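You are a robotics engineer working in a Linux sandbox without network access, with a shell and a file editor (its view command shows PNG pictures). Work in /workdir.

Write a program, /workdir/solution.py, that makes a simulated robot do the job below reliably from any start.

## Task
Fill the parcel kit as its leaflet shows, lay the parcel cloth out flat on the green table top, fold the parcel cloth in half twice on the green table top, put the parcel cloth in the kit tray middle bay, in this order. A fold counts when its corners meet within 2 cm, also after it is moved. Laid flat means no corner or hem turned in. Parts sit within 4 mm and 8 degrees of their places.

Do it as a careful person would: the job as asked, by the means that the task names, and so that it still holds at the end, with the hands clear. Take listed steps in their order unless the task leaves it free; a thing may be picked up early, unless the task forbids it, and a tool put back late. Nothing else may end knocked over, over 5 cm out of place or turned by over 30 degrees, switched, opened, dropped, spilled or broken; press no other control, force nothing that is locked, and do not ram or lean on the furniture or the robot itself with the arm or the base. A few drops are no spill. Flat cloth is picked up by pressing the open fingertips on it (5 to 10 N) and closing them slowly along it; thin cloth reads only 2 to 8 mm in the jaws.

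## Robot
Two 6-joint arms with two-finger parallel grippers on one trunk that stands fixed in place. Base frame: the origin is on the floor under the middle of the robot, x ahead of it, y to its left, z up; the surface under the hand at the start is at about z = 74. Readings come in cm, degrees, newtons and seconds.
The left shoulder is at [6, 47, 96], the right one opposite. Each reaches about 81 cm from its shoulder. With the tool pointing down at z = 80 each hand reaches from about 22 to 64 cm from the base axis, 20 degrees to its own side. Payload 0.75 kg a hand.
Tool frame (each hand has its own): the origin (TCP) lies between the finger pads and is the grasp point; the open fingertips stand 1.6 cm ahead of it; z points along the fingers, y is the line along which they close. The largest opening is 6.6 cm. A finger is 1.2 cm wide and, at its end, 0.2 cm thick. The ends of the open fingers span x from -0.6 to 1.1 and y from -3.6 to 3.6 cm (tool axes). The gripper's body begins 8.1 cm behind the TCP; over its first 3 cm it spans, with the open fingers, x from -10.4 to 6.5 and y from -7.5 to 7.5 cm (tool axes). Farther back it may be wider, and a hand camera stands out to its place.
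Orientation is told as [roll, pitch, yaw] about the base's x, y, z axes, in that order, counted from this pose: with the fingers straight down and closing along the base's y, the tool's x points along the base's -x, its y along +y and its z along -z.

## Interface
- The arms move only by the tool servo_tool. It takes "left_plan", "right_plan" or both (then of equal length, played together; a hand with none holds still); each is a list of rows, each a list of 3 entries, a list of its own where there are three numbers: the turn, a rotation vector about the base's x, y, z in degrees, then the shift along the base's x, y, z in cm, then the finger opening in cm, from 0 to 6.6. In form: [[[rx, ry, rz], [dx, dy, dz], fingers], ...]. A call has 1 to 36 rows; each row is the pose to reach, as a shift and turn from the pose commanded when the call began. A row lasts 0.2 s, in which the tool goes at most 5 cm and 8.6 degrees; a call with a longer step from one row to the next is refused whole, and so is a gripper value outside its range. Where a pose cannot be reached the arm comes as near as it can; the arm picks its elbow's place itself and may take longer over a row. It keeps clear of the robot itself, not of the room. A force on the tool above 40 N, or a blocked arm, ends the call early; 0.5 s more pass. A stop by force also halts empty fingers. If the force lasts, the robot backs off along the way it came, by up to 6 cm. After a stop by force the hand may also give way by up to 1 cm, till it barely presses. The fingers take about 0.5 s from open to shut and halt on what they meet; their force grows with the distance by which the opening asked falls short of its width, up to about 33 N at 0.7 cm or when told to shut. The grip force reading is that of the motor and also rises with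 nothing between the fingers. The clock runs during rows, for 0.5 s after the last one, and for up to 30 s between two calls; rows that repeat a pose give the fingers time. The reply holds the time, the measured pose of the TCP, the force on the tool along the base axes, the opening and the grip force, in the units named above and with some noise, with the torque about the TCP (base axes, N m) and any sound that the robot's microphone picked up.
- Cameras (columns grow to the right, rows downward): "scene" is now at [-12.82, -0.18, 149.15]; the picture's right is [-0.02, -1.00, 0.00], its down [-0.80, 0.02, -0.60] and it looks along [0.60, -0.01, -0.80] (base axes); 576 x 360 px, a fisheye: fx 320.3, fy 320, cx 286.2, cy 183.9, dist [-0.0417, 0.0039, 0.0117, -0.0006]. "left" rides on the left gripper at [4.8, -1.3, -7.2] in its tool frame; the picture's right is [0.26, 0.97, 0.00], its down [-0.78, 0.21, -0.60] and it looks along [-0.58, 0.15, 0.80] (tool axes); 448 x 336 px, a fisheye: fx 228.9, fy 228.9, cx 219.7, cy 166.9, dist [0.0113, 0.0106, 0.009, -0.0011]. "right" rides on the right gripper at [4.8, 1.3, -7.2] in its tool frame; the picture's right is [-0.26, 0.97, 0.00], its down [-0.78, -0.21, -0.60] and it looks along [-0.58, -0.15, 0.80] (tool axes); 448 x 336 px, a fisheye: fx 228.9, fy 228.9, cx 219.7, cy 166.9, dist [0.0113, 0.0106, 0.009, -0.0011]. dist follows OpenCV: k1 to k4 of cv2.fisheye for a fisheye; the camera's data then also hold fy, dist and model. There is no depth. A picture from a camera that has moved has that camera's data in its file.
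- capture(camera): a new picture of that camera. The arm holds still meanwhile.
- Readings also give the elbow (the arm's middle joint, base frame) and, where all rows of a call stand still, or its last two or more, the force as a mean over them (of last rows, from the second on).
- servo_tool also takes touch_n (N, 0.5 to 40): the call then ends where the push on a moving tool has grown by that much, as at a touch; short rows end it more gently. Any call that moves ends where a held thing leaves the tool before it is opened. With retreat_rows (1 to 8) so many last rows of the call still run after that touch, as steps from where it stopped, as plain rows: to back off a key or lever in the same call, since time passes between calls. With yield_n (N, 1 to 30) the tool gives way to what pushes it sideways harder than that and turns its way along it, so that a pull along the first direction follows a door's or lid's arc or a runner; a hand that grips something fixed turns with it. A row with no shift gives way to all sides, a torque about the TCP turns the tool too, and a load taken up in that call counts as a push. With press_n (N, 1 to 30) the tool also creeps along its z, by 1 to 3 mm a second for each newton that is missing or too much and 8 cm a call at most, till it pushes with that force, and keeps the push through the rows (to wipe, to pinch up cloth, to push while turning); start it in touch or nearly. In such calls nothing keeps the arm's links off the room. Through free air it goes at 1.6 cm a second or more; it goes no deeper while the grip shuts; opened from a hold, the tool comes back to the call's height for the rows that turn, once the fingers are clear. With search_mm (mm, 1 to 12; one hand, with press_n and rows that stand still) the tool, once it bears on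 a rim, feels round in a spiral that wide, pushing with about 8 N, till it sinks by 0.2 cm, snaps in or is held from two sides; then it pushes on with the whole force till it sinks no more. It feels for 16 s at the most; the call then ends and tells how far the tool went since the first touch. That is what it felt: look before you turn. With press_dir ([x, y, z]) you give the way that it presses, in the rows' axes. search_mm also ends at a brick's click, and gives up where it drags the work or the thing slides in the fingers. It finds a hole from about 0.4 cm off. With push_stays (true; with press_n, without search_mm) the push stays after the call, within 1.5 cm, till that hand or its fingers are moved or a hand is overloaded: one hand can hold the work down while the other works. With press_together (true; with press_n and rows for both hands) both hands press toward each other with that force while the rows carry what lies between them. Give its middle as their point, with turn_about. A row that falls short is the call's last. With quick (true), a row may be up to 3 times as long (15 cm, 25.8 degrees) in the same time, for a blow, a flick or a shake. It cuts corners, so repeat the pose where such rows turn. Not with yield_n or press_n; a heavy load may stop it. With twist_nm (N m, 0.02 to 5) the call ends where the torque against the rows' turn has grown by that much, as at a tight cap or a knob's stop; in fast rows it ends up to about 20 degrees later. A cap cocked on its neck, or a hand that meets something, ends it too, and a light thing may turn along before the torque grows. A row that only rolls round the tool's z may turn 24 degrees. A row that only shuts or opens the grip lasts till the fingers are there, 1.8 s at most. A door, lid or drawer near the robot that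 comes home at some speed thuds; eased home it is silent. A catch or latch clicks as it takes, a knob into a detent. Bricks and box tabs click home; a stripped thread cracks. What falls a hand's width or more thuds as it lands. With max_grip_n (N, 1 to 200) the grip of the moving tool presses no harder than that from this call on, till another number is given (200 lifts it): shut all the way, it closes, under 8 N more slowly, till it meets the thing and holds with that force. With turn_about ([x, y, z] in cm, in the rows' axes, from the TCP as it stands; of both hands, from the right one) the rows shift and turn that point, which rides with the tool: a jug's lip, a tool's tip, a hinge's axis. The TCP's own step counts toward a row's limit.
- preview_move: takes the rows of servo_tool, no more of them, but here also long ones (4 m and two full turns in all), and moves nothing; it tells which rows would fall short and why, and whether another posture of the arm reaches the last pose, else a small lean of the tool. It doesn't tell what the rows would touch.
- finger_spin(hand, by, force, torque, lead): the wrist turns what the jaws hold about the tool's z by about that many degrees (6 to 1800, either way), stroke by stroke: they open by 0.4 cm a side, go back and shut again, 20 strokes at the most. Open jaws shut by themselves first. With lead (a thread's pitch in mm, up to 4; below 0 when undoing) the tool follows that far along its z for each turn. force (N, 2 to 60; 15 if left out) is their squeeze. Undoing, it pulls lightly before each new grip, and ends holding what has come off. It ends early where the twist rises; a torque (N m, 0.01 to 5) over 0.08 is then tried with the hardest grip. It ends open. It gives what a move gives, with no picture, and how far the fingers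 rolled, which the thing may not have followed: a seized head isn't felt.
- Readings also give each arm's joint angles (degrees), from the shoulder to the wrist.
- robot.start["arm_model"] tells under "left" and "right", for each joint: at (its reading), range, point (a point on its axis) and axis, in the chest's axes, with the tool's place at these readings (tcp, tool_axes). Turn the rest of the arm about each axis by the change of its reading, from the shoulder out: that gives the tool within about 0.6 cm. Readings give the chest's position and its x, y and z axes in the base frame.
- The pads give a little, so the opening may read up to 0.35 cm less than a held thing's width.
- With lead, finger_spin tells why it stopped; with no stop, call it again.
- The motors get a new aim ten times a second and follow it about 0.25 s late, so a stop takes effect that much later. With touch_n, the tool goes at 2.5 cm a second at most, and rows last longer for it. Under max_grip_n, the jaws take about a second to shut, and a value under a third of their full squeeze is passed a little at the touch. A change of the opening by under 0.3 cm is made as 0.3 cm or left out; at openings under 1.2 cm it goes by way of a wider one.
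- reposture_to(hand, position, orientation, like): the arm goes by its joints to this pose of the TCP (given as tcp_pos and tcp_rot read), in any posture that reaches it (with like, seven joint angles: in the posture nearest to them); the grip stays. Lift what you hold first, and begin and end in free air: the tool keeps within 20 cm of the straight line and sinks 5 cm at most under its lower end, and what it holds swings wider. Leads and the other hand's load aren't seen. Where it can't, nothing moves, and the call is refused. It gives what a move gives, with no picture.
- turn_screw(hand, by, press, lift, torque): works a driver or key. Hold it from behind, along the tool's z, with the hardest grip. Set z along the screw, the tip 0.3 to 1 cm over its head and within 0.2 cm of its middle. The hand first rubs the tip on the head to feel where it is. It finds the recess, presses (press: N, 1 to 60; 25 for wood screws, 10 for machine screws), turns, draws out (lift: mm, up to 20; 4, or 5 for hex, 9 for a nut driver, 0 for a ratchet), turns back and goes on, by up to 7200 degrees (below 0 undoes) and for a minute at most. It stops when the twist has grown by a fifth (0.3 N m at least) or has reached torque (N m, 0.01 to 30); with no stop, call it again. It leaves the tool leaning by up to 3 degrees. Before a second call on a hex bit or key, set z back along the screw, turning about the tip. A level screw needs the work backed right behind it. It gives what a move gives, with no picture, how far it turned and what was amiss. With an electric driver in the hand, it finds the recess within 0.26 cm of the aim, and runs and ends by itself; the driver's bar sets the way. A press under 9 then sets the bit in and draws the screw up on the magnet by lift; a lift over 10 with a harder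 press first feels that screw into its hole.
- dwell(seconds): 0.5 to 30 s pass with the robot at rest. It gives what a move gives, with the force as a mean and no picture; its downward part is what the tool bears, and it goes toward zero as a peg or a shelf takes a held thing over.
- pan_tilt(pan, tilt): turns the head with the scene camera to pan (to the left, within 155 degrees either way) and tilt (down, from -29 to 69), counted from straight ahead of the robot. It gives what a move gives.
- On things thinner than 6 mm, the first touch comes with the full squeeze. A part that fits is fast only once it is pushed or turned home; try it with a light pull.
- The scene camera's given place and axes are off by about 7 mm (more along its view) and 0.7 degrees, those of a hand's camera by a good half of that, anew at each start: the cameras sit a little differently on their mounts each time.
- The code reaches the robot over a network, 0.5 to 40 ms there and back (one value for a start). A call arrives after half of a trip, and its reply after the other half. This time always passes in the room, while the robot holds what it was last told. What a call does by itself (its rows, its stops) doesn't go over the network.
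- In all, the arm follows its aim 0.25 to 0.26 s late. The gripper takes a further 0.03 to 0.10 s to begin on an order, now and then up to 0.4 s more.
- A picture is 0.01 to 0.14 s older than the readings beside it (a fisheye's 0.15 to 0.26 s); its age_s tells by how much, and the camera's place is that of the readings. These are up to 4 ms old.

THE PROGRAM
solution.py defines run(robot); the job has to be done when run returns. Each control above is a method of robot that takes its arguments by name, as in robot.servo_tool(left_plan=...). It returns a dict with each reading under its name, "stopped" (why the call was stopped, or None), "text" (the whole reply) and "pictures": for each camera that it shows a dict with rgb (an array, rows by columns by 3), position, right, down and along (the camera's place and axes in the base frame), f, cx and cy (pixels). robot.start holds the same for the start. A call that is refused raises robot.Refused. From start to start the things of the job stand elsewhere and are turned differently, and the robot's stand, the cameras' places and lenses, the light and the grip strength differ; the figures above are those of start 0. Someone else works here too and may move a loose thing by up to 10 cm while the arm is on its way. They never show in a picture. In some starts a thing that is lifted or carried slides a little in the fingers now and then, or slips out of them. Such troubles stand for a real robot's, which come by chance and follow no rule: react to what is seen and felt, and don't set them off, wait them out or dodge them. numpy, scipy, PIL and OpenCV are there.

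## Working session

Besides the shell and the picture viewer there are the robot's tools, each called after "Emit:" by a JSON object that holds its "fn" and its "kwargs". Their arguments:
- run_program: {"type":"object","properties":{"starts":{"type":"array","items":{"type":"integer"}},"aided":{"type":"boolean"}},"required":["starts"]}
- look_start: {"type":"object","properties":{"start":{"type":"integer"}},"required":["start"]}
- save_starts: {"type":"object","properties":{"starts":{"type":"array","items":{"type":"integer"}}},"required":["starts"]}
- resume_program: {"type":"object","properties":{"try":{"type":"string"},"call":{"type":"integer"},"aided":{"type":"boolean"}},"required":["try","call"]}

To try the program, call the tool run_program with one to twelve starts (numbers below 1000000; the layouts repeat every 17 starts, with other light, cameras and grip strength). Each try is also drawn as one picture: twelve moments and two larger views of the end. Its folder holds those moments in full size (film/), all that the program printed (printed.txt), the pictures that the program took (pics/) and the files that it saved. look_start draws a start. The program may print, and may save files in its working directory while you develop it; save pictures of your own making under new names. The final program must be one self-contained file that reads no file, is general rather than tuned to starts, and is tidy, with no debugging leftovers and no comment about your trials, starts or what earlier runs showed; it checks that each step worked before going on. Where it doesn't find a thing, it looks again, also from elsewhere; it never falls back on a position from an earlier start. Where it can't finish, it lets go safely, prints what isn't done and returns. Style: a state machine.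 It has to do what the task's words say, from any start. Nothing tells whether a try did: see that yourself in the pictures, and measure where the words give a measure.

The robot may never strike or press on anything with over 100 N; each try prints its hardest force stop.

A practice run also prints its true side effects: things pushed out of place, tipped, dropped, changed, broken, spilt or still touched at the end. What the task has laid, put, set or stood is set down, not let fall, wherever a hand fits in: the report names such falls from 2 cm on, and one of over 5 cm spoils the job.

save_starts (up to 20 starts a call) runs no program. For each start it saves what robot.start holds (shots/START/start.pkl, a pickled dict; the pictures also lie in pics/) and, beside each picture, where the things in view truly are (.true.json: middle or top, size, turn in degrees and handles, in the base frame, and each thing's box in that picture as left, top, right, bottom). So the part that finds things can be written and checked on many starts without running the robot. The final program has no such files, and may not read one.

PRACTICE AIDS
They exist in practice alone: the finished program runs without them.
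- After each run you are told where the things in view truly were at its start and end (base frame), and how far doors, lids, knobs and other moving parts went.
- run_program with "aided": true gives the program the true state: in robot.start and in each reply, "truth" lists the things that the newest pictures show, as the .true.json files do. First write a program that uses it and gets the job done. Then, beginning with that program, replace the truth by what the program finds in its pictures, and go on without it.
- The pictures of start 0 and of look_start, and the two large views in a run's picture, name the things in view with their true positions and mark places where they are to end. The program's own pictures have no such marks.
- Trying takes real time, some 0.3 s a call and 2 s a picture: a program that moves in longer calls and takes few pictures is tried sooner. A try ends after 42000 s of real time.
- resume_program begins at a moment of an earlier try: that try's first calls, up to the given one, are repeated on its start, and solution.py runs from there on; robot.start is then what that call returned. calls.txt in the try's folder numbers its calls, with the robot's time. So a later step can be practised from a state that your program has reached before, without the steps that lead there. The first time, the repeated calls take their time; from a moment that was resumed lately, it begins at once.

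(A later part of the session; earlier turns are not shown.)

```bash
cd /workdir && sed -n '/    def /,$p' dev/sim.py | awk '/def (tick|step|move|wait|jump|snap|place|tips|pos|x)\b/{p=1} p' | cut -c1-240 | tail -50; echo ------; cat dev/strat.py | cut -c1-260; cat dev/s3.py | head -12 | cut -c1-200
```

```text
------
from prim import *
import itertools, multiprocessing as mp, time
rng = np.random.default_rng()
def N(sd): return np.r_[rng.normal(0, sd, 2), 0]
class Ear:
    def __init__(e, tip, along, across, angle, margins):
        e.tip, e.along, e.across = tip * (1, 1, 0), along, across; e.start = e.tip + margins[0] * along + margins[1] * across
        e.way = np.cos(np.radians(angle)) * along + np.sin(np.radians(angle)) * across
    def at(e, d): return e.start + d * e.way
def T(way, lean=np.zeros(3), heel=0): return rv(lean) @ tool(hd(way), 0, heel + rng.normal(0, .5))
def ears(s, tips, along, P):
    across = unit((tips[0] - tips[1]) * (1, 1, 0)); along = np.cross(across, Z) * np.sign(np.cross(across, Z) @ along)
    return {h: Ear(t, along, a, ang, m) for h, t, a, ang, m in zip(s.hands, tips, (-across, across), P['ang'], P['m']) if ang is not None}
def wipe(s, es, depth=4.3, heel=1.5, F=6, z=.7, w=6.6):
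    for h, e in es.items(): s.jump(h, e.at(depth) + 4.5 * Z, T(e.way, heel=heel), 0.05)
    press(s, {h: (h.p, None) for h in es}, F, z); s.move({h: (h.p - w / 2 * e.way, None, w) for h, e in es.items()}, vw=6); rise(s, es, 5); s.wait(.1); away(s)
def cached(s, name, make):
    import os; f = '/tmp/state_%s_%d_%d.npy' % (name, s.nx, s.tag)
    if not os.path.exists(f): np.save(f, make())
    return np.load(f)
def once(s, short):
    "once folded by a simulated crease-lift, length along x, crease at +y"
    def make():
        for k in range(6):
            CL(s, dict(ys=(-13, 13) if short else (-15, 15), w=5., heel=35, short=short), 1); s.wait(.5); s.put(s.x.copy()); s.wait(.3)
            if score(s, 1) < .9 and s.tangles() == 0: break
        print('start', s.tag, short, k, score(s, 1)); x = s.x.copy(); x[:, :2] -= (x.max(0) + x.min(0))[:2] / 2; return x @ rz(90).T
    return cached(s, 'once%d' % short, make)
def start(s, layers, short=False):
    "cloth with its length along x; gives the corner ids (held end left/right, tail left/right) or -1 for a crease end"
    if layers == 1:
        s.flat((0, 0), 0 if not short else 90)
    else:
        s.put(once(s, short)); s.wait(.1)
def quad(s):
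    "left/right tips of the +x end and of the -x end (outline)"
    x = s.x[s.x[:, 2] < 1.5]; f = lambda d: x[(x @ d).argmax()] * (1, 1, 0)
    return np.array([f(X + Y), f(X - Y)]), np.array([f(-X + Y), f(-X - Y)])
def fan(s): c = s.c; return [round(float(v), 1) for v in (c - c.mean(0))[np.argsort(c[:, 2])][:, :2].T.ravel()]
def trail(s, p0, aw, H, P, z):
    dr = P.get('drag', 4); hl = P.get('heel', 0); R0 = {h: h.R for h in p0}; tu = P.get('bow', .09)
    for u in (1, .75, .5, .25, .1): s.move({h: (p + ((H + dr) * u - tu * H * np.sin(np.pi * u)) * aw + (H * u + .7 + z * (1 - u)) * Z, rv(hl * (1 - u) / .9 * np.cross(aw, Z)) @ R0[h]) for h, p in p0.items()}, 12)
def CL(s, P, layers, tries=0):
    start(s, layers, P.get('short', False)); tips, tail = quad(s); mid = np.vstack([tips, tail]).mean(0) + P.get('bias', 0) * X; w = P['w']; Ln = (tips - tail)[:, 0].mean(); hs = dict(zip(s.hands[::-1], P['ys']))
    p0 = {h: mid + y * Y + N(.2) for h, y in hs.items()}; pinch(s, {h: (p, T(X), w, 0 * X) for h, p in p0.items()}, P.get('F', 9), .35 * layers); s.snap('pinched ' + str([float(width(h)) for h in hs])); H = Ln / 2 - w / 2
    if caught(s, s.R) < layers and tries < 3: return CL(s, P, layers, tries + 1)
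    s.move({h: (p + (H + 3) * Z,) for h, p in p0.items()}); s.wait(.5); s.snap('hang'); c = s.c; log = ['t%d' % tries]
    trail(s, {h: p + (H + 4) * X for h, p in p0.items()}, -X, H, P, .35 * layers); s.move({h: (np.r_[h.p[:2], .7 * layers + .3],) for h in hs}, 8); s.snap('landed')
    s.move({h: (None, None, 3.) for h in hs}); s.move({h: (h.p + P.get('out', 3) * X + 2.5 * Z,) for h in hs}); rise(s, hs); s.wait(.3); away(s); s.snap('up')
    return log + [score(s, layers)]
def packet(s):
    "twice folded, tips at (-x,-y), length along x"
    if not hasattr(s, 'pk'):
        s.flat(); s.put(s.folded(s.x, 0, 0) @ rz(90).T); s.wait(.4); x = s.x.copy(); x[:, 2] = np.minimum(x[:, 2], 1.0); y = s.folded(x, 0, 0, 1.2)
        top = x[:, 0] > 2; y[top, 0] += np.clip((x[top, 0] - 2) / 8, 0, 1) * (x[top, 0] + y[top, 0]) * -1; s.put(y); s.wait(1.); s.pk = s.x.copy()
    s.put(s.pk); s.wait(.05)
def ST(s, P, layers):
    packet(s); log = [score(s, 2)]; h = s.R; tip = s.c.mean(0) * (1, 1, 0); lo, hi = s.x.min(0) * (1, 1, 0), s.x.max(0) * (1, 1, 0); mid = (lo + hi) / 2
    p = tip + np.r_[P['at'], 0] + N(.2); way = vec(P['way']); w = P['w']; draw = P.get('draw', 0) * w / 2 * way; s.snap('start')
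    pinch(s, {h: (p, T(way), w, draw)}, P.get('F', 10), 1.3, 3.5); s.snap('pinched %.2f' % width(h)); log.append(score(s, 2)); p0 = h.p * (1, 1, 0); aw = unit(mid - p0)
    H = ((s.pk - p0) @ aw).max(); s.move({h: (p0 + .4 * H * aw + .55 * H * Z,)}); s.move({h: (p0 + (H + 3) * aw + (H + 4) * Z,)}, 20); s.wait(.5); s.snap('hang'); log.append(score(s, 2))
    dr = P.get('drag', 4)
    for u in (1, .75, .5, .25, .1): s.move({h: (p0 + ((H + dr) * u - .09 * H * np.sin(np.pi * u)) * aw + (H * u + .7 + 1.3 * (1 - u)) * Z,)}, 12)
    s.snap('low'); rel = P.get('rel', 'undo')
    if rel == 'undo': press(s, {h: (p0, None)}, 6, 1.3); log.append(score(s, 2)); s.snap('landed'); s.move({h: (h.p - draw, None, w)}, vw=6)
    else: s.move({h: (p0 + rel[0] * Z,)}, 8); log.append(score(s, 2)); s.snap('landed'); s.move({h: (h.p - draw * rel[1] / w, None, rel[1])}, vw=6)
    rise(s, [h]); s.wait(.2); away(s); s.snap('up'); es = {h: Ear(tip, X, Y, 45, (0, 0))}
    return log + finish(s, es, P, 2, [])
def finish(s, es, P, layers, log):
    log.append(score(s, layers))
    for k, wp in enumerate(P.get('wipes', ())):
        wipe(s, {h: Ear(e.tip + N(.2), e.along, e.across, wp[0], wp[1]) for h, e in es.items()}, *wp[2:], z=.35 * 2 * layers); s.snap('wipe%d' % k); log.append(score(s, layers))
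    return log
def score(s, layers):
    c = s.c[:, :2]; D = np.linalg.norm(c[:, None] - c, axis=-1)
    if layers == 2: return round(float(max(D[0, 1], D[2, 3], D[0, 3], D[1, 2])), 1)
    return round(float(min(max(D[0, 1], D[2, 3]), max(D[0, 3], D[1, 2]))), 1)
def take(s, P, layers, tries=0):
    start(s, layers, P.get('short', False)); tips, tail = quad(s); es = ears(s, tips + [N(.2), N(.2)], -X, P); w = P['w']; Ln = (tips - tail)[:, 0].mean()
    pinch(s, {h: (e.at(w / 2), T(e.way, P.get('pitch', (0, 0))[0] * Y), w, w / 2 * e.way) for h, e in es.items()}, 8, .35 * layers); s.snap('pinched ' + str([float(width(h)) for h in es]))
    if (caught(s, s.R) < layers or not all(caught(s, h) for h in es)) and tries < 3: return take(s, P, layers, tries + 1)
    return es, tips, tail, w, Ln
def seen_tail(s, side):
    x = s.x[(s.x[:, 2] < 1.0)]; f = lambda d: x[(x @ d).argmax()] * (1, 1, 0) + N(.2)
    return np.array([f(side * X + Y), f(side * X - Y)])
def U(s, P, layers):
    es, tips, tail, w, Ln = take(s, P, layers); p0 = {h: h.p * (1, 1, 0) for h in es}; hem = np.mean([(e.at(w) - e.tip) @ e.along for e in es.values()]); H = Ln - hem
    dr = P.get('drag', 4.5); stops = [(-.35 * H, .5 * H), (-.6 * H, H + 3), (-.6 * H, H + .7 + P.get('up', 0)), (-.6 * H - dr - .22 * H - 1.3, .78 * H), (-.6 * H - dr - Ln / 2 - 1.5, H - Ln / 2 + .5)]
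    for k, (a, b) in enumerate(stops):
        s.move({h: (p0[h] + a * X + b * Z,) for h in es}, 20 if k < 2 else 12)
        if k == 1: s.wait(.7); s.snap('hang')
    s.snap('tail'); ts = ears(s, seen_tail(s, 1), -X, P); land = {h: e.at(w) for h, e in ts.items()}; p1 = {h: h.p.copy() for h in es}
    for u in (.72, .48, .25): s.move({h: (land[h] + Z + (p1[h] - land[h] - Z) * (u - .1 * np.sin(np.pi * u) * X) + P.get('arc', 1.5) * Z * np.sin(np.pi * u),) for h in es}, 12)
    s.snap('over'); z = .35 * 2 * layers
    if P.get('rel', 'undo') == 'undo':
        s.move({h: (land[h] + (z + 1) * Z,) for h in es}, 10); press(s, {h: (land[h], None) for h in es}, 6, z); s.snap('landed')
        s.move({h: (h.p - w / 2 * e.way, None, w) for h, e in ts.items()}, vw=6)
    else:
        s.move({h: (land[h] + (z + P['rel'][0]) * Z,) for h in es}, 10); s.snap('landed'); g = P['rel'][1]
        s.move({h: (h.p - g / 2 * e.way, None, g) for h, e in ts.items()}, vw=6)
    s.snap('opened'); rise(s, es); s.wait(.2); away(s); s.snap('up'); return finish(s, ts, P, layers, [])
def F(s, P, layers):
    es, tips, tail, w, Ln = take(s, P, layers); ts = ears(s, tail + [N(.2), N(.2)], X, P); z = .35 * 2 * layers; pa, pb = P.get('pitch', (0, 0))
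    hem = np.mean([(e.at(w) - e.tip) @ e.along for e in es.values()]); r = Ln / 2 - hem; R0 = {h: rv(-pa * Y) @ h.R for h in es}; p0 = {h: h.p * (1, 1, 0) for h in es}
    land = {h: e.at(w) + P.get('back', 0) * X for h, e in ts.items()}; spin = {h: P.get('spin', 1) * ((hd(-ts[h].way) - hd(e.way) + 90) % 180 - 90) for h, e in es.items()}
    for h in es:
        if abs(P['ang'][s.hands.index(h)] - 45) < 1: spin[h] = P.get('spin', 1) * (-90 if h is s.L else 90)
    heel = {h: P.get('heel', 0) * np.cross(e.way, Z) for h, e in ts.items()}; hu = lambda h, u: rv(heel[h] * np.clip(u * 1.3, 0, 1))
    for u in (.2, .4, .6, .8, .92):
        a = np.pi * u; s.move({h: (p0[h] + (land[h] - p0[h]) * (1 - np.cos(a)) / 2 + (z + .5 + P.get('arc', .8) * r * np.sin(a)) * Z, hu(h, u) @ rv((pa + u * (pb - pa)) * Y) @ rz(u * spin[h]) @ R0[h]) for h in es})
        if u == .6: s.snap('over')
    up, g = P.get('rel', (.3, 4)); s.move({h: (land[h] + (z + up) * Z, hu(h, 1) @ rv(pb * Y) @ rz(spin[h]) @ R0[h]) for h in es}, 8); s.snap('landed')
    s.move({h: (h.p + g / 2 * (rv(heel[h]) @ e.way) * (P.get('heel', 0) > 0), None, g) for h, e in ts.items()}); s.wait(.2); s.snap('opened'); o = P.get('out', (0, 6)); s.move({h: (h.p - o[0] * e.way + o[1] * Z,) for h, e in ts.items()}, 10); rise(s, es, 8); s
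    return finish(s, ts, P, layers, [])
MODELS = [dict(), dict(leg=1.7, nx=21, ny=29), dict(leg=1.1, nx=17, ny=24, shear=.02, muc=1.), dict(leg=1.5, alt=True, shear=.1, mut=.6)]
SIM = None
def job(a):
    global rng
    f, P, layers, seed = a; rng.bit_generator.state = np.random.default_rng(seed).bit_generator.state; np.random.seed(seed); s = SIM
    out = f(s, P, layers); return out, s.film, s.c
def bench(cases, models=(0, 1), reps=2, films=False):
    "cases: (f, P, layers)"
    def work(q, ms):
        global SIM
        for m in ms:
            SIM = Sim(**MODELS[m]); SIM.tag = m
            for i, c in enumerate(cases):
                for r in range(reps): q.put((i, m, r, job((*c, 100 * m + r))))
            SIM = None; jit.keep.clear(); jit.top = 0; jit.consts.clear()
    q = mp.Queue(); ps = [mp.Process(target=work, args=(q, models[k::2])) for k in (0, 1)]; [p.start() for p in ps]; t = time.time()
    res = {}
    for _ in range(len(cases) * len(models) * reps): i, m, r, o = q.get(timeout=900); res[i, m, r] = o
    for i, c in enumerate(cases): print(i, c[0].__name__, c[2], c[1], '\n   ', ' | '.join(' '.join('>'.join(map(str, res[i, m, r][0])) for r in range(reps)) for m in models))
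    print('%.0f s' % (time.time() - t)); import pickle; pickle.dump(res, open('/workdir/dev/bench.pkl', 'wb'))
def view(keys, frames=slice(None), **kw):
    import pickle; res = pickle.load(open('/workdir/dev/bench.pkl', 'rb')); ims = []; sims = {}
    for key in keys:
        s = sims.get(key[1]) or Sim(**MODELS[key[1]]); sims[key[1]] = s; o, film, c = res[key]
        centre = kw.get('centre', c.mean(0)); size = kw.get('size', (320, 220)); fr = film[frames] if isinstance(frames, slice) else [film[k] for k in frames]
        ims.append(np.hstack([s.draw(x, f'{key} {n}', centre + kw.get('off', 0), kw.get('az', 215), kw.get('el', 35), kw.get('span', 30), size) for n, x in fr]))
    w = max(i.shape[1] for i in ims); cv2.imwrite('/workdir/pics/a.png', np.vstack([np.pad(i, ((0, 0), (0, w - i.shape[1]), (0, 0))) for i in ims])[..., ::-1])
def VR(e, pitch, flip):
    "closing across the diagonal, hand leaning outward"
    shut = unit(e.across - e.along); return rv(pitch * np.cross(e.way, Z)) @ T(shut)
def V(s, P, layers, tries=0):
    start(s, layers, P.get('short', False)); tips, tail = quad(s); Q = dict(ang=P.get('ang', (45, 45)), m=((0, 0), (0, 0))); w = P['w']; d = P['d']; z = .35 * 2 * layers
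    es = ears(s, tips + [N(.2), N(.2)], -X, Q); ts = ears(s, tail + [N(.2), N(.2)], X, Q); pa, pb = P.get('pitch', (0, 0)); x0 = s.c
    pinch(s, {h: (e.at(d), VR(e, pa, 0), w, 0 * X) for h, e in es.items()}, 8, .35 * layers); s.snap('pinched ' + str([caught(s, h) for h in es]))
    if (caught(s, s.R) < layers or not all(caught(s, h) for h in es)) and tries < 3: return V(s, P, layers, tries + 1)
    p0 = {h: h.p * (1, 1, 0) for h in es}; land = {h: e.at(P.get('land', d)) for h, e in ts.items()}; r = (p0[s.R] - land[s.R])[0] / 2
    sl = {h: Slerp([0, 1], Ro.from_matrix([h.R, VR(e, pb, 1)])) for h, e in ts.items()}; t = P.get('taut', 0)
    for u in (.2, .4, .6, .8, .92):
        a = np.pi * u; s.move({h: (p0[h] + (land[h] - p0[h]) * (1 - np.cos(a)) / 2 + (z + .5 + P.get('arc', .8) * r * np.sin(a)) * Z - t * ts[h].across, sl[h](u).as_matrix()) for h in es})
        if u == .6: s.snap('over')
    up, g = P.get('rel', (.3, 4)); s.move({h: (land[h] + (z + up) * Z - t * ts[h].across, sl[h](1).as_matrix()) for h in es}, 8); s.snap('landed')
    s.move({h: (None, None, g) for h in es}); s.wait(.2); s.snap('opened'); o = P.get('out', (3, 3)); s.move({h: (h.p - o[0] * e.way + o[1] * Z,) for h, e in ts.items()}, 10); rise(s, es, 8); s.wait(.2); away(s); s.snap('up')
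    r = finish(s, ts, P, layers, []); c = s.c; off = lambda k, e: '(%.1f,%.1f)' % ((c[k] - e.tip) @ e.along, (c[k] - e.tip) @ e.across); mv = np.argsort(x0[:, 0])[2:]
    return ['t%d' % tries] + r + [''.join(off(k, ts[s.R] if layers == 2 or x0[k, 1] < 0 else ts[s.L]) for k in mv[np.argsort(x0[mv, 2 if layers == 2 else 1])])]
def gather(s, P, sx=-1):
    "abuts the end hems against the outer finger near the corners, lets go without undoing"
    h = s.R; c = s.c; x = (c[:, 0] * sx).max() * sx; y = np.median(c[:, 1]) + P.get('gy', 2.); w = 6.5; way = -sx * X; g = P.get('gw', 2.5)
    s.jump(h, (x - sx * (w / 2 - .6), y, 4.5), T(way), w); press(s, {h: (h.p, None)}, 8, .7); s.move({h: (h.p - (w - g) / 2 * way, None, g)}); s.wait(.1); s.snap('gathered'); rise(s, [h]); s.wait(.3); away(s); s.snap('left')
    return score(s, 2)
def rel(s): c = s.c; c = c[np.argsort(c[:, 2])]; return ' '.join('%.1f,%.1f' % tuple(p[:2] - c[0, :2]) for p in c[1:]).join('[]')
def GA(s, P, layers):
    r = P['f'](s, P, layers); r.append(rel(s))
    if score(s, 2) < 6: r.append(gather(s, P))
    return r
def CE(s, P, layers, tries=0):
    "crease-lift by the side edges, closing across the strip"
    start(s, layers, P.get('short', False)); tips, tail = quad(s); mid = np.vstack([tips, tail]).mean(0) + P.get('bias', 0) * X; w = P['w']; Ln = (tips - tail)[:, 0].mean(); half = (tips[0] - tips[1] + tail[0] - tail[1])[1] / 4
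    g = {s.R: (mid - (half - w / 2) * Y + N(.2), T(Y), w, w / 2 * Y), s.L: (mid + (half - 1.5) * Y + N(.2), T(X), 5., 0 * X)}; pinch(s, g, 9, .35 * layers); s.snap('pinched'); hs = list(g)
    if caught(s, s.R) < layers and tries < 3: return CE(s, P, layers, tries + 1)
    p0 = {h: h.p * (1, 1, 0) for h in hs}; H = Ln / 2 - 1; s.move({h: (p + (H + 3) * Z,) for h, p in p0.items()}); s.wait(.5); s.snap('hang')
    trail(s, {h: p + (H + 4) * X for h, p in p0.items()}, -X, H, P, .35 * layers); s.move({h: (np.r_[h.p[:2], .7 * layers + .3],) for h in hs}, 8); s.snap('landed')
    s.move({h: (None, None, 3.) for h in hs}); s.move({h: (h.p + 3 * X + 2.5 * Z,) for h in hs}); rise(s, hs); s.wait(.3); away(s); s.snap('up')
    return ['t%d' % tries, score(s, layers)]
def IDEAL(s, P, layers):
    "edge grips on both corners"
    start(s, layers, P.get('short', False)); tips, tail = quad(s); p0 = {}; land = {}
    for h, t, l, a in zip(s.hands, tips, tail, (-Y, Y)):
        p0[h] = t - 1.5 * X + 1.2 * a; land[h] = l + 1.5 * X + 1.2 * a; s.jump(h, p0[h] + 40 * Z, np.eye(3), -.7); i = np.flatnonzero((np.abs(s.x - t)[:, :2] < 2).all(1)); h.stuck = i, s.x[i] - h.tip
    r = (p0[s.R] - land[s.R])[0] / 2
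    for u in (.1, .2, .3, .4, .5, .6, .7, .8, .92, 1):
        a = np.pi * u; R = rv(-135 * u * Y); s.move({h: (p0[h] + (land[h] - p0[h]) * (1 - np.cos(a)) / 2 + (.8 * r * np.sin(a) + 1.5 * u) * Z + 40 * R @ Z, R) for h in p0}, 60)
    s.snap('landed'); away(s); s.L.w = s.R.w = 3; s.wait(.5); s.snap('up'); return [score(s, layers)]
from strat import *
one=dict(w=5.5,ang=(None,0),m=((0,0),(0,4.5))); W=[(0,(0,2.5),11),(0,(0,2.5),5.5)]
bench([(GA,dict(f=IDEAL),2),(GA,dict(f=IDEAL,short=True),2),(GA,dict(f=CE,w=5.5),2),(GA,dict(f=CE,w=5.5,short=True),2),
(GA,dict(f=F,wipes=W,**one),2),(GA,dict(f=F,wipes=W,heel=40,out=(4,4),**one),2),
(GA,dict(f=F,wipes=W,w=5.5,ang=(0,0),m=((0,1.5),(0,1.5)),heel=40,out=(4,4)),2),
(GA,dict(f=U,**one),2),(GA,dict(f=U,w=5.5,ang=(0,0),m=((0,1.5),(0,1.5))),2),(GA,dict(f=U,w=5.5,ang=(0,0),m=((0,1.5),(0,1.5)),short=True),2),
(GA,dict(f=CL,ys=(-9,8.5),w=6.2,heel=35,short=True,bias=-1.),2),(GA,dict(f=CL,ys=(-6,5.5),w=6.2,heel=35,bias=-1.),2)],reps=1,models=(0,1,2,3))
```

```bash
cd /workdir && sed -n '/def status/,/^def [a-z_]*(/p;/def shots/,/^def [a-z_]*(/p;/def own/,/^def [a-z_]*(/p' dev/dbg.py | cut -c1-260; for d in runs/015_start*; do n=$(grep -c "fold plan" $d/log.txt); echo "$d folds $n"; done; d=$(for d in runs/015_start*; do echo "$(grep -c 'fold plan' $d/log.txt) $d"; done | sort -rn | head -1 | cut -d' ' -f2); echo $d; sed -n '/fold plan/,$p' $d/log.txt | grep -v "^TEXT\|learn\|fold way" | cut -c1-250 | head -40
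```

```text
def own():
    t=tc(); return None if not t or 'own_corners' not in t else np.array(t['own_corners'])@BIAS[0][:3,:3].T+BIAS[0][:3,3]
def view(c,v,name='v'):
def status(name):
    C=own()
    if C is not None:
        D=np.linalg.norm(C[:,None]-C,axis=-1)
        log('TRUE',name,C.round(2).tolist(),'open',tc()['lies_open'],'top',tc()['top_z'],'d01 %.1f d32 %.1f d03 %.1f d12 %.1f max %.1f'%(D[0,1],D[3,2],D[0,3],D[1,2],D.max()))
def shots(c,name):
def shots(c,name):
    if not V.get('shots'): return
    for a in [a for a in c.rig.arms if a.tcp[0,3]>18 and abs(a.tcp[1,3])<56][:2]+[None]*(name!='pinched'): view(c,c.rig.picture(a),name)
    status(name); log('widths',[a.width for a in c.rig.arms],[a.tcp[:3,3] for a in c.rig.arms])
def crease(c,across):
runs/015_start34 folds 1
runs/015_start35 folds 0
runs/015_start36 folds 0
runs/015_start37 folds 3
runs/015_start39 folds 5
runs/015_start41 folds 0
runs/015_start42 folds 2
runs/015_start44 folds 0
runs/015_start46 folds 0
runs/015_start47 folds 0
runs/015_start48 folds 0
runs/015_start50 folds 2
runs/015_start39
[461 814] fold plan (45 45) ((P(22.69 -6.62 75.93|x 44.5|z -0.459 -0.450 -0.766) P(43.78 -7.40 75.74|x -45.5|z -0.097 0.099 -0.990)) (P(28.88 15.67 75.60|x -45.0|z 0.000 0.000 -1.000) P(29.23 -5.32 75.60|x -135.0|z 0.000 0.000 -1.000)))
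[463 818] RETRY a move was stopped: the arm fell short
[463 818] STATE regain CHECKPOINT 463 17.84 -12.41 818.30
[467 823] did regain min 65.07
[467 823] STATE inspect CHECKPOINT 467 18.58 -12.30 823.20
[469 830] slab kit tray 116 0.33 P(33.86 -47.79 77.28|x 0.2|z 0.006 0.010 1.000)
[480 843] TRUE look ((18.74 29.92 74.10) (47.64 29.51 74.10) (47.68 -11.09 74.80) (18.48 -10.88 74.40)) open 0.97 top 75.00 d01 28.9 d32 29.2 d03 40.8 d12 40.6 max 50.2
[480 843] shape [30.07 41.3  28.72 41.16] area 1.00 1.00 depths -0.13 0.59 tips (0.74 1.45 0.36 0.23) sure 0.83
[480 843] did inspect min 65.99
[480 843] STATE fold CHECKPOINT 480 27.51 -22.65 843.00
[480 843] fold plan (22 45) ((P(21.65 -5.53 75.69|x -158.5|z -0.437 -0.172 -0.883) P(43.80 -7.10 75.74|x -45.5|z -0.097 0.099 -0.990)) (P(30.12 16.49 75.67|x 112.0|z 0.026 -0.065 -0.998) P(29.23 -5.32 75.60|x -135.0|z 0.000 0.000 -1.000)))
[483 855] RETRY a move was stopped: the arm fell short
[483 855] STATE regain CHECKPOINT 483 17.73 -11.94 855.20
[487 860] did regain min 66.65
[487 860] STATE inspect CHECKPOINT 487 18.79 -12.04 860.10
[489 866] slab kit tray 123 0.35 P(33.91 -47.86 77.20|x 0.1|z 0.005 0.012 1.000)
[500 879] TRUE look ((18.74 29.92 74.10) (47.64 29.51 74.10) (47.68 -11.09 74.80) (18.48 -10.88 74.40)) open 0.97 top 75.00 d01 28.9 d32 29.2 d03 40.8 d12 40.6 max 50.2
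[500 879] shape [30.1  41.26 28.7  41.13] area 1.00 1.00 depths -0.15 0.57 tips (0.79 1.54 0.39 0.16) sure 0.82
[500 879] did inspect min 67.61
[500 879] STATE fold CHECKPOINT 500 27.63 -22.39 879.30
[500 879] fold plan (22 45) ((P(21.59 -5.52 75.69|x -158.6|z -0.437 -0.172 -0.883) P(43.77 -7.09 75.74|x -45.6|z -0.097 0.099 -0.990)) (P(30.12 16.49 75.67|x 112.0|z 0.026 -0.065 -0.998) P(29.23 -5.32 75.60|x -135.0|z 0.000 0.000 -1.000)))
[503 891] RETRY a move was stopped: the arm fell short
[503 891] STATE regain CHECKPOINT 503 17.74 -12.01 891.20
[507 896] did regain min 68.24
[507 896] STATE inspect CHECKPOINT 507 19.20 -12.09 896.10
[509 902] slab kit tray 113 0.32 P(33.88 -47.85 77.24|x 0.1|z 0.006 0.013 1.000)
[520 915] TRUE look ((18.74 29.92 74.10) (47.64 29.51 74.10) (47.68 -11.09 74.80) (18.48 -10.88 74.40)) open 0.97 top 75.00 d01 28.9 d32 29.2 d03 40.8 d12 40.6 max 50.2
[520 915] shape [30.23 41.22 28.63 41.3 ] area 1.00 1.01 depths -0.15 0.70 tips (0.87 1.41 0.47 0.30) sure 0.83
[520 915] did inspect min 69.12
[520 915] STATE fold CHECKPOINT 520 27.70 -22.48 914.80
[520 915] fold plan (22 45) ((P(21.51 -5.52 75.69|x -158.5|z -0.437 -0.172 -0.883) P(43.82 -7.09 75.74|x -45.5|z -0.097 0.099 -0.990)) (P(30.12 16.49 75.67|x 112.0|z 0.026 -0.065 -0.998) P(29.23 -5.32 75.60|x -135.0|z 0.000 0.000 -1.000)))
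[523 926] RETRY a move was stopped: the arm fell short
[523 926] STATE regain CHECKPOINT 523 17.71 -12.06 926.10
[527 931] did regain min 69.68
[527 931] STATE inspect CHECKPOINT 527 18.81 -12.02 931.00
[529 937] slab kit tray 109 0.31 P(33.88 -47.82 77.22|x 0.1|z 0.005 0.009 1.000)
[540 950] TRUE look ((18.74 29.92 74.10) (47.64 29.51 74.10) (47.68 -11.09 74.80) (18.48 -10.88 74.40)) open 0.97 top 75.00 d01 28.9 d32 29.2 d03 40.8 d12 40.6 max 50.2
[540 950] shape [30.09 41.21 28.71 41.19] area 1.00 1.00 depths -0.17 0.61 tips (0.75 1.43 0.36 0.29) sure 0.82
[540 950] did inspect min 70.54
[540 950] STATE fold CHECKPOINT 540 27.94 -22.61 950.10
```

```bash
cd /workdir && sed -n '/------------------ folding/,/------------------ stowing/p' src_015/h_cloth.py
```

```text
    # ------------------------------------------------------------ folding

    def ends(self, corners, angles):
        """The pinches at the two corners of an end; the first corner and angle are the left hand's."""
        opening, margin = ((4.6, 0.8), (5.5 + 0.5 * min(self.misses, 2), 1.1))[self.folds]
        across = unit(corners[0] - corners[1])
        return {arm: nip(corner, np.cross(across, Z), inward, opening, angle, (margin, margin + 0.8 * (1 - angle / 45)))
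                for arm, corner, inward, angle in zip(self.rig.arms, corners, (-across, across), angles)}

    def tail_ways(self, tail, angles):
        """For each hand, stops that let the cloth's tail down, drag its corners to tail, and lay half of it out."""
        length, ways = self.SIZES[self.folds][0], {}
        touch = max(-4.5, self.finder.front + 0.9 - tail[0, 0])
        for corner, (arm, grab) in zip(tail, self.ends(tail, angles).items()):
            hang = length - (grab.shut - corner) @ X
            stops = [(touch, hang + 5), (touch, hang + 0.7), (0.22 * hang + 5.8, 0.78 * hang),
                     (length / 2 + 1.5, hang - length / 2 + 0.5)]
            ways[arm] = on_table((corner[0], grab.shut[1])) + np.array(stops) @ (X, Z)
        return ways

    def fold_grabs(self, corners, angles, tail):
        """The grabs that lift these corners, swivel them side by side, lay the tail down and land on it."""
        grabs, landings, ways = self.ends(corners, angles), self.ends(tail, angles), self.tail_ways(tail, angles)
        across = unit(corners[0] - corners[1])
        peek = corners.mean(0) + 4 * np.cross(across, Z) + 7 * Z
        shares, swivel = np.array([0, 0.33, 0.66, 1]), wrap(90 - heading(across))
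        for arm, grab in grabs.items():
            top = np.r_[28, tail[:, 1].mean(), ways[arm][0, 2]]
            lifts = peek + shares[:, None] * (top - peek) + turn(2, shares * swivel) @ (grab.shut - corners.mean(0))
            grab.stops, grab.spins = np.vstack([lifts, ways[arm]]), swivel * np.r_[shares, 1, 1, 1, 1]
            grab.landing = landings[arm]
        return grabs

    def fold_ways(self):
        """Ways to fold, each with what speaks against it: the corners to lift, their pinches' angles, the tail's place."""
        quad, width = self.outline.quad(), self.SIZES[self.folds][1]
        sides = np.roll(quad, -1, 0) - quad
        for k in range(4):
            tip = self.outline.tip(quad[k], unit(sides[k]), -unit(sides[k - 1]), 5, 1.8)
            quad[k] = quad[k] if tip is None else tip
        x = max((np.clip(self.board - 24, 24.3, 25), 27.5)[self.folds], self.finder.front + 3.7)
        angles, places = (((45, 22, 0), (5, 8, 2)), ((25, 12, 0), (-1.5, 1, -4)))[self.folds]
        angles = dbg.V.get('angles', (angles, angles))[self.folds]  # DBG
        for k in range(int(norm(sides[0]) > norm(sides[1])), 4, 2):
            corners = quad[[k, k - 3]]
            able = [[(rank, angle) for rank, angle in enumerate(angles)
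                     if self.hands.pinches(arm, self.ends(corners, (angle, angle))[arm])] for arm in self.rig.arms]
            for choice in itertools.product(*able, enumerate(places)) if unit(sides[k])[1] < 0.55 else ():
                ranks, (left, right, y) = zip(*choice)
                yield np.dot(ranks, (2, 2, 1.5)), corners, (left, right), on_table([(x, y + width / 2), (x, y - width / 2)])

    def tail_corners(self, guesses, reach):
        """The corners of the tail as the head sees them near these guesses; None unless both lie flat."""
        now, corners = self.seen(self.picture()), []
        for guess, side in zip(guesses, (Y, -Y)):
            rim = on_table(now.rim[norm(now.rim - guess[:2]) < reach])
            point = rim[(rim @ (side - X)).argmax()] if len(rim) else guess
            tip = now.tip(point, X, -side, 5.5, 1.2)
            log('tail', point[:2], tip)  # DBG
            if tip is not None and norm(tip - point) < 1.0:
                corners.append(tip)
        dbg.status('tail')  # DBG
        return np.array(corners) if len(corners) == 2 else None

    def lay_tail(self, tail, angles):
        """Lays the tail of the hanging cloth down until it lies well; gives its corners."""
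        hands, width = self.hands, self.SIZES[self.folds][1]
        for attempt in range(4):
            place = tail + 0.7 * attempt * X
            plan = hands.onward(self.tail_ways(place, angles))
            hands.carry(plan and plan[:1])
            self.rig.call("dwell", seconds=0.8)
            hands.carry(plan[1:], 1.6)
            corners = self.tail_corners(place, 7)
            if corners is not None and abs(norm(corners[0] - corners[1]) - width) < 1.5 + 0.5 * attempt:
                return corners
        raise Retry("the tail of the cloth does not lie down flat")

    def fold(self):
        """Lifts one end by its corners, lays the other end down first, and brings the corners onto its corners."""
        rig, hands, best = self.rig, self.hands, (np.inf,)
        for drawback, *way in sorted(self.fold_ways(), key=lambda way: way[0]):
            if best[0] > drawback + 7:
                grabs = self.fold_grabs(*way)
                cost, plan = hands.plan(grabs)
                log('fold way', way[0][:, :2].round(1).tolist(), way[1], way[2].mean(0)[:2], cost)  # DBG
                best = min(best, (cost + drawback, plan, grabs, *way), key=lambda entry: entry[0])
        if len(best) == 1:
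            print("the hands do not reach an end of the cloth")
            self.folds = 0
            return "spread"
        _, plan, grabs, corners, angles, tail = best
        log('fold plan', angles, [list(p.values()) for p in (plan[0], plan[-1])])  # DBG
        across = unit(corners[0] - corners[1])
        along, inwards = np.cross(across, Z), (-across, across)
        now, poses = self.approach(grabs, plan[0]), dict(plan[0])
        for k, arm in enumerate(rig.arms):
            tip = now.tip(corners[k], along, inwards[k], 4, 1.2)
            log('hover tip', corners[k][:2], tip)  # DBG
            if tip is not None:
                poses[arm], corners[k] = shifted(poses[arm], tip - corners[k]), tip
        dbg.status('before fold')  # DBG
        hands.take(grabs, poses, (0.12, 0.27)[self.folds], 9 + self.folds + min(self.misses, 2))
        dbg.shots(self, 'taken')  # DBG
        hands.carry(plan[1:2])
        k = (corners @ self.stack).argmax() if self.folds else 0
        if self.folds and self.left_behind(corners[k], along, inwards[k]):
            return self.put_back(grabs, poses)
        self.finder.cloth.T = None
        hands.carry(plan[2:5], 2.2)
        self.close(grabs, self.lay_tail(tail, angles), angles)
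        self.stack = (Y, -Y)[k] * self.folds - X
        self.folds, self.misses = self.folds + 1, 0
        return "inspect"

    def close(self, grabs, corners, angles):
        """Rolls the upper half over, and lets its corners go on these corners of the tail."""
        hands, (length, width) = self.hands, self.SIZES[self.folds]
        shares = np.array([[0.72], [0.48]])
        ends = {arm: grab.shut + Z for arm, grab in self.ends(corners, angles).items()}
        hands.carry(hands.onward({arm: end + (apply(arm.tcp, PAD) - end) * (shares - 0.1 * np.sin(np.pi * shares) * X)
                                  for arm, end in ends.items()}), 1.6)
        again = self.tail_corners(corners, 3)
        corners = corners if again is None else again
        landings = self.ends(corners, angles)
        plan = hands.onward({arm: [grab.shut + 1.5 * X + 4 * Z] for arm, grab in landings.items()}, landings)
        log('close', corners[:, :2].round(2).tolist(), plan and list(plan[-1].values()))  # DBG
        for arm, landing in landings.items():
            landing.opening = grabs[arm].opening
        hands.lay(landings, plan)
        dbg.shots(self, 'folded')  # DBG
        self.expect(corners.mean(0) + length / 4 * X, length / 2 * X, width * Y)

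    def put_back(self, grabs, poses):
        """Undoes pinches that have left a layer behind."""
        print("a layer of the cloth was left behind")
        self.hands.lay(grabs, [poses])
        self.expected, self.misses = self.outline.rim[::10], self.misses + 1
        return "inspect"

    # ------------------------------------------------------------ stowing
```

```bash
cd /workdir && for s in 34 37 42 50; do echo == $s; sed -n '/fold plan/,$p' runs/015_start$s/log.txt | grep "TRUE \(before fold\|taken\|tail\|landing\|folded\|look\|stowed\)\|RETRY\|close\|lifted\|behind" | sed 's/open /o/; s/ top.*d01/ d01/' | cut -c1-200 | head -19; done
```

```text
== 34
[426 784] TRUE before fold ((21.15 31.22 75.10) (48.48 27.94 74.10) (47.30 -11.77 74.70) (18.18 -8.51 74.20)) o0.98 d01 27.5 d32 29.3 d03 39.8 d12 39.7 max 50.3
[431 794] lifted (0.23 0.25)
[434 794] TRUE taken ((20.96 30.82 75.00) (48.59 27.44 74.10) (46.59 -9.38 78.30) (19.56 -6.90 75.70)) o0.86 d01 27.8 d32 27.3 d03 37.7 d12 37.1 max 47.8
[440 811] TRUE tail ((33.11 24.82 74.10) (28.43 -2.82 75.00) (46.07 -7.58 93.60) (45.38 15.91 88.00)) o0.49 d01 28.0 d32 24.2 d03 20.6 d12 26.1 max 40.0
[444 823] TRUE tail ((32.91 24.61 74.10) (28.73 -3.12 75.00) (46.57 -7.58 93.90) (46.18 15.92 87.90)) o0.50 d01 28.1 d32 24.3 d03 21.0 d12 26.4 max 40.2
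[448 835] TRUE tail ((33.31 24.42 74.10) (29.44 -3.32 75.00) (47.17 -7.67 93.40) (46.78 15.73 87.90)) o0.51 d01 28.0 d32 24.0 d03 21.2 d12 25.9 max 39.9
[452 848] TRUE tail ((34.11 24.52 74.10) (30.44 -3.31 75.00) (47.77 -7.77 93.30) (47.68 16.03 88.00)) o0.51 d01 28.1 d32 24.4 d03 21.2 d12 25.6 max 40.0
[452 848] RETRY the tail of the cloth does not lie down flat
[462 866] TRUE look ((34.01 24.72 74.10) (30.53 -3.21 74.30) (26.56 -6.74 76.10) (29.16 18.58 74.10)) o0.48 d01 28.1 d32 25.5 d03 7.8 d12 5.6 max 32.4
[470 892] lifted (0.20 0.23)
[480 911] TRUE landing ((30.52 23.09 74.10) (27.85 -5.43 75.00) (27.00 -10.94 74.10) (21.78 16.32 74.10)) o0.51 d01 28.7 d32 27.8 d03 11.1 d12 5.6 max 34.2
[489 923] TRUE look ((30.51 24.89 74.10) (28.94 -3.92 74.90) (28.09 -10.03 74.10) (22.27 16.43 74.10)) o0.53 d01 28.9 d32 27.1 d03 11.8 d12 6.2 max 35.0
[497 941] lifted (0.23 0.23)
[511 964] TRUE landing ((22.14 32.93 76.10) (44.75 18.91 74.10) (20.78 -9.09 76.30) (41.35 6.68 74.90)) o0.43 d01 26.7 d32 26.0 d03 32.5 d12 36.9 max 42.0
[524 984] TRUE look ((22.71 36.73 74.10) (42.85 19.89 74.10) (19.70 -11.70 76.30) (39.24 7.86 75.00)) o0.44 d01 26.2 d32 27.7 d03 33.3 d12 39.2 max 48.6
[532 1011] lifted (0.17 0.25)
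[541 1028] TRUE landing ((19.69 26.91 74.80) (46.68 28.53 74.90) (45.90 -11.18 74.70) (29.18 -8.42 74.10)) o0.69 d01 27.0 d32 17.0 d03 36.6 d12 39.7 max 46.2
[550 1041] TRUE look ((19.88 27.81 74.80) (48.67 29.34 74.10) (47.60 -11.27 74.50) (29.58 -8.51 74.10)) o0.81 d01 28.8 d32 18.2 d03 37.6 d12 40.6 max 47.9
[557 1068] lifted (0.25)
== 37
[378 730] RETRY a move was stopped: the arm fell short
[395 754] TRUE look ((17.56 27.37 74.10) (44.98 29.51 74.10) (47.98 -11.83 74.10) (18.57 -12.24 74.40)) o0.97 d01 27.5 d32 29.4 d03 39.6 d12 41.4 max 49.6
[397 759] RETRY a move was stopped: the arm fell short
[414 783] TRUE look ((17.56 27.37 74.10) (44.98 29.51 74.10) (47.98 -11.83 74.10) (18.57 -12.24 74.40)) o0.97 d01 27.5 d32 29.4 d03 39.6 d12 41.4 max 49.6
[418 789] TRUE before fold ((17.56 27.37 74.10) (44.98 29.51 74.10) (47.98 -11.83 74.10) (18.57 -12.24 74.40)) o0.97 d01 27.5 d32 29.4 d03 39.6 d12 41.4 max 49.6
[423 799] lifted (0.23 0.23)
[426 799] TRUE taken ((17.56 27.37 74.10) (45.18 29.10 74.10) (46.59 -10.31 76.90) (20.40 -9.16 78.10)) o0.86 d01 27.7 d32 26.2 d03 36.9 d12 39.5 max 47.7
[432 817] TRUE tail ((29.02 23.46 75.20) (25.45 -4.21 74.30) (45.12 -8.20 92.50) (46.36 17.39 90.90)) o0.54 d01 27.9 d32 25.7 d03 24.2 d12 27.1 max 39.5
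[434 820] TRUE tail ((29.02 23.46 75.20) (25.45 -4.21 74.30) (34.24 -5.69 83.90) (37.38 19.58 82.50)) o0.52 d01 27.9 d32 25.5 d03 11.8 d12 13.1 max 30.9
[434 820] close ((29.10 23.91) (25.49 -4.24)) None
[434 820] RETRY the hands cannot carry the cloth that way
[445 843] TRUE look ((28.62 23.76 75.20) (24.15 -4.19 74.30) (25.63 -6.71 76.20) (29.78 19.35 74.70)) o0.50 d01 28.3 d32 26.4 d03 4.6 d12 3.5 max 30.6
[452 858] RETRY a move was stopped: stopped in row 9 (left hand): the held thing left the tool; the commanded pose is now the measured one
[461 874] TRUE look ((29.22 23.66 75.20) (24.65 -4.30 74.30) (25.83 -6.81 76.00) (29.98 19.35 74.70)) o0.48 d01 28.3 d32 26.5 d03 4.4 d12 3.3 max 30.7
[469 890] lifted (0.27 0.21)
[479 908] TRUE landing ((29.02 23.46 75.00) (24.15 -4.99 74.30) (28.00 -9.43 74.50) (30.08 18.75 74.90)) o0.47 d01 28.9 d32 28.3 d03 4.8 d12 5.9 max 32.9
== 42
[408 746] TRUE before fold ((23.54 30.90 74.40) (52.32 28.94 74.30) (50.10 -12.43 74.60) (20.53 -10.16 74.10)) o0.99 d01 28.8 d32 29.7 d03 41.2 d12 41.4 max 50.8
[413 756] lifted (0.22 0.25)
[416 756] TRUE taken ((23.54 30.70 74.40) (52.61 28.44 74.10) (49.22 -10.82 77.80) (21.96 -7.58 74.60)) o0.88 d01 29.2 d32 27.6 d03 38.3 d12 39.6 max 48.9
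[422 772] TRUE tail ((29.71 20.43 74.30) (26.65 -8.54 74.80) (45.26 -8.17 92.90) (47.57 16.90 89.20)) o0.50 d01 29.1 d32 25.4 d03 23.5 d12 26.0 max 37.5
[424 775] TRUE tail ((29.71 20.43 74.20) (26.65 -8.54 74.80) (35.25 -8.15 84.20) (39.07 16.91 80.50)) o0.48 d01 29.1 d32 25.6 d03 11.8 d12 12.8 max 30.8
[424 775] close ((29.71 20.51) (26.72 -8.78)) (P(33.42 15.96 75.67|x 129.2|z 0.044 -0.054 -0.998) P(31.36 -5.00 75.60|x -140.8|z 0.000 0.000 -1.000))
[428 778] TRUE landing ((29.71 20.53 74.20) (26.55 -8.54 74.80) (28.66 -7.86 76.60) (34.48 17.57 74.20)) o0.45 d01 29.2 d32 26.2 d03 5.6 d12 2.9 max 29.2
[436 788] TRUE folded ((30.12 21.22 74.30) (25.86 -8.03 74.30) (27.05 -8.14 75.10) (34.41 20.47 74.30)) o0.47 d01 29.6 d32 29.6 d03 4.4 d12 1.4 max 29.8
[440 792] TRUE look ((30.12 21.22 74.30) (25.86 -8.03 74.30) (27.05 -8.14 75.10) (34.41 20.47 74.30)) o0.47 d01 29.6 d32 29.6 d03 4.4 d12 1.4 max 29.8
[445 804] TRUE before fold ((30.12 21.22 74.30) (25.86 -8.03 74.30) (27.05 -8.14 75.10) (34.41 20.47 74.30)) o0.47 d01 29.6 d32 29.6 d03 4.4 d12 1.4 max 29.8
[450 814] lifted (0.39 0.39)
[453 814] TRUE taken ((29.31 20.33 74.30) (27.39 -5.35 74.30) (27.71 -3.85 76.80) (33.90 19.77 74.20)) o0.38 d01 25.7 d32 24.6 d03 4.6 d12 2.9 max 26.0
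[455 816] behind 0.00 1.00
[458 816] true behind False [78.9 82.1]
[463 830] TRUE tail ((28.55 7.64 74.10) (40.86 8.29 80.70) (41.35 7.18 83.60) (31.87 9.10 74.10)) o0.28 d01 14.0 d32 13.6 d03 3.6 d12 3.1 max 15.9
[467 840] TRUE tail ((30.06 8.72 74.30) (41.66 8.28 80.60) (42.05 7.27 83.50) (32.97 8.88 74.10)) o0.30 d01 13.2 d32 13.2 d03 2.9 d12 3.1 max 15.2
[469 842] TRUE tail ((30.06 8.72 74.30) (36.86 8.34 76.50) (37.25 7.33 79.50) (32.97 8.88 74.10)) o0.29 d01 7.2 d32 7.1 d03 2.9 d12 3.2 max 9.0
[469 842] close ((30.13 8.94) (30.49 -11.65)) (P(36.19 5.45 75.84|x 116.0|z 0.121 -0.248 -0.961) P(36.28 -8.29 75.69|x 66.0|z 0.084 0.190 -0.978))
[473 844] TRUE landing ((30.37 9.02 74.20) (34.25 7.47 74.50) (34.25 7.17 75.70) (33.27 9.28 74.10)) o0.27 d01 4.2 d32 2.8 d03 2.9 d12 1.2 max 4.5
== 50
[418 791] TRUE before fold ((25.72 30.85 74.50) (53.92 28.15 74.30) (51.73 -12.25 74.80) (22.43 -10.55 74.20)) o0.98 d01 28.3 d32 29.4 d03 41.5 d12 40.5 max 50.3
[423 802] lifted (0.19 0.26)
[426 802] TRUE taken ((25.22 30.45 74.40) (53.92 28.05 74.40) (50.13 -10.35 78.60) (25.63 -9.25 75.20)) o0.87 d01 28.8 d32 24.8 d03 39.7 d12 38.8 max 48.0
[432 818] TRUE tail ((30.22 19.85 74.80) (30.03 -8.95 74.40) (45.13 -7.65 93.20) (45.12 16.75 89.30)) o0.49 d01 28.8 d32 24.7 d03 21.0 d12 24.1 max 36.3
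[434 821] TRUE tail ((30.22 19.85 74.80) (30.13 -8.95 74.40) (37.13 -7.35 85.00) (37.22 16.85 81.00)) o0.51 d01 28.8 d32 24.5 d03 9.8 d12 12.8 max 29.9
[434 821] close ((30.63 20.14) (30.32 -9.27)) (P(34.73 15.95 75.67|x 134.4|z 0.049 -0.050 -0.998) P(34.51 -5.17 75.67|x -135.6|z 0.050 0.049 -0.998))
[438 824] TRUE landing ((30.22 19.85 74.90) (30.13 -9.05 74.40) (32.03 -7.35 77.10) (32.02 17.55 74.20)) o0.50 d01 28.9 d32 25.1 d03 3.0 d12 3.7 max 28.9
[446 833] TRUE folded ((29.62 20.15 74.70) (29.73 -9.15 74.30) (30.13 -9.05 75.10) (31.42 18.95 74.50)) o0.50 d01 29.3 d32 28.0 d03 2.2 d12 0.9 max 29.3
[450 836] TRUE look ((29.62 20.15 74.70) (29.73 -9.15 74.30) (30.13 -9.05 75.10) (31.42 18.95 74.50)) o0.50 d01 29.3 d32 28.0 d03 2.2 d12 0.9 max 29.3
[455 849] TRUE before fold ((29.62 20.15 74.70) (29.73 -9.15 74.30) (30.13 -9.05 75.10) (31.42 18.95 74.50)) o0.50 d01 29.3 d32 28.0 d03 2.2 d12 0.9 max 29.3
[460 859] lifted (0.90 0.38)
[463 859] TRUE taken ((30.12 19.95 74.80) (30.63 -4.35 74.10) (30.03 -2.95 75.20) (31.72 18.65 74.50)) o0.41 d01 24.3 d32 21.7 d03 2.1 d12 1.9 max 24.3
[465 861] behind 0.00 0.04
[468 861] true behind False [79.6 78. ]
[473 874] TRUE tail ((28.13 7.25 74.20) (43.93 8.05 79.20) (43.23 8.95 81.30) (30.73 3.95 74.10)) o0.28 d01 16.6 d32 15.3 d03 4.2 d12 2.4 max 16.8
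[475 876] TRUE tail ((27.83 7.05 74.30) (38.43 8.15 75.40) (37.83 8.95 77.50) (30.53 3.85 74.10)) o0.27 d01 10.7 d32 9.5 d03 4.2 d12 2.3 max 10.7
[475 876] close ((27.65 7.25) (32.71 -13.09)) (P(34.41 7.41 75.91|x 104.0|z 0.098 -0.395 -0.914) P(36.59 -6.63 75.67|x -121.0|z -0.072 -0.119 -0.990))
[479 879] TRUE landing ((26.93 6.75 74.40) (35.63 7.55 74.30) (33.93 8.65 74.40) (29.63 3.75 74.10)) o0.26 d01 8.7 d32 6.5 d03 4.0 d12 2.0 max 8.7
[488 891] TRUE folded ((25.33 5.75 74.40) (34.73 5.95 74.40) (29.83 7.05 74.30) (27.83 2.95 74.10)) o0.27 d01 9.4 d32 4.6 d03 3.8 d12 5.0 max 9.4
```

```bash
cd /workdir && sed -n '/^def view/,/^def status/p' dev/dbg.py | cut -c1-330; ls runs/015_start50/keep | tr '\n' ' ' | cut -c1-900; cat dev/cv.py | cut -c1-200 | head -20
```

```text
def view(c,v,name='v'):
    if ECHO[0] or QUIET[0]: return
    name+='-'+(v.arm.name if v.arm else 'scene'); snap(name,v.rgb)
    if V.get('keep'): keep('view%04d_%s'%(STATE['n'],name),dict(rgb=v.rgb,lens=v.lens,frame=v.frame,hidden=v.hidden,reference=v.reference,arm=v.arm and v.arm.name,truth=STATE.get('truth') or [],tcps=[b.tcp for b in c.rig.arms],bias=BIAS[0],tray=c.rig.things[0].T,leaflet=c.rig.things[3].T))
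def status(name):
ck0000.pkl ck0003.pkl ck0035.pkl ck0041.pkl ck0051.pkl ck0066.pkl ck0074.pkl ck0084.pkl ck0100.pkl ck0106.pkl ck0119.pkl ck0126.pkl ck0132.pkl ck0139.pkl ck0152.pkl ck0158.pkl ck0168.pkl ck0174.pkl ck0184.pkl ck0190.pkl ck0202.pkl ck0208.pkl ck0211.pkl ck0217.pkl ck0223.pkl ck0237.pkl ck0240.pkl ck0247.pkl ck0254.pkl ck0260.pkl ck0273.pkl ck0281.pkl ck0287.pkl ck0294.pkl ck0305.pkl ck0311.pkl ck0326.pkl ck0333.pkl ck0371.pkl ck0381.pkl ck0410.pkl ck0414.pkl ck0446.pkl ck0450.pkl ck0488.pkl ck0492.pkl ck0519.pkl ck0521.pkl inspect0041.pkl inspect0043.pkl inspect0052.pkl inspect0055.pkl inspect0060.pkl inspect0074.pkl inspect0076.pkl inspect0085.pkl inspect0087.pkl inspect0094.pkl inspect0106.pkl inspect0108.pkl inspect0126.pkl inspect0128.pkl inspect0139.pkl inspect0141.pkl inspect0158.pkl inspect0160.pkl inspect0174.pkl inspect0176.pkl inspect0190.pkl inspect0192.pkl inspect0208.pkl insp
# helpers to look at kept cloth views offline
import sys,glob,pickle; sys.path.insert(0,'/workdir/dev')
import dbg; dbg.ECHO[0]=True
from lib import *
from cam import mont
def load(f):
    d=pickle.load(open(f,'rb')); v=View.__new__(View); v.__dict__.update(rgb=d['rgb'],lens=d['lens'],frame=d['frame'],hidden=d['hidden'],reference=d['reference'],maps=None,floor=0.0); v.d=d
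    t=next((t for t in d['truth'] if t['name']=='parcel cloth'),None); v.C=apply(d['bias'],np.array(t['own_corners'])) if t else None; v.name=f.split('/')[-3][-9:]+' '+f.split('/')[-1][4:-4]; return v
def views(run,pat): return [load(f) for f in sorted(glob.glob(f'/workdir/runs/{run}/keep/view*_{pat}.pkl'))]
def ortho(v,c,half=22,step=.1,h=.1,mark=True):
    g=np.arange(half,-half,-step); P=on_table(mesh(g+c[0],g+c[1]),h).reshape(len(g),len(g),3)
    m=v.pixel(P).astype(np.float32); im=cv2.remap(v.rgb,m[...,0],m[...,1],cv2.INTER_LINEAR)
    if mark and v.C is not None:
        for k,p in enumerate(v.C):
            p=v.eye+(p-v.eye)*(TABLE+h-v.eye[2])/(p[2]-v.eye[2]); u=(int((c[1]+half-p[1])/step),int((c[0]+half-p[0])/step)); cv2.circle(im,u,3,(255,0,0),-1); cv2.putText(im,str(k),(u[0]+4,u[1]-4),0,.5
    return im
def masked(vs,leaf):
    for v in vs:
        for p in LEAFLET.pieces(): v.hide(apply(leaf,p),2)
        for p in TRAY.pieces(): v.hide(apply(v.d['tray'],p),2)
```

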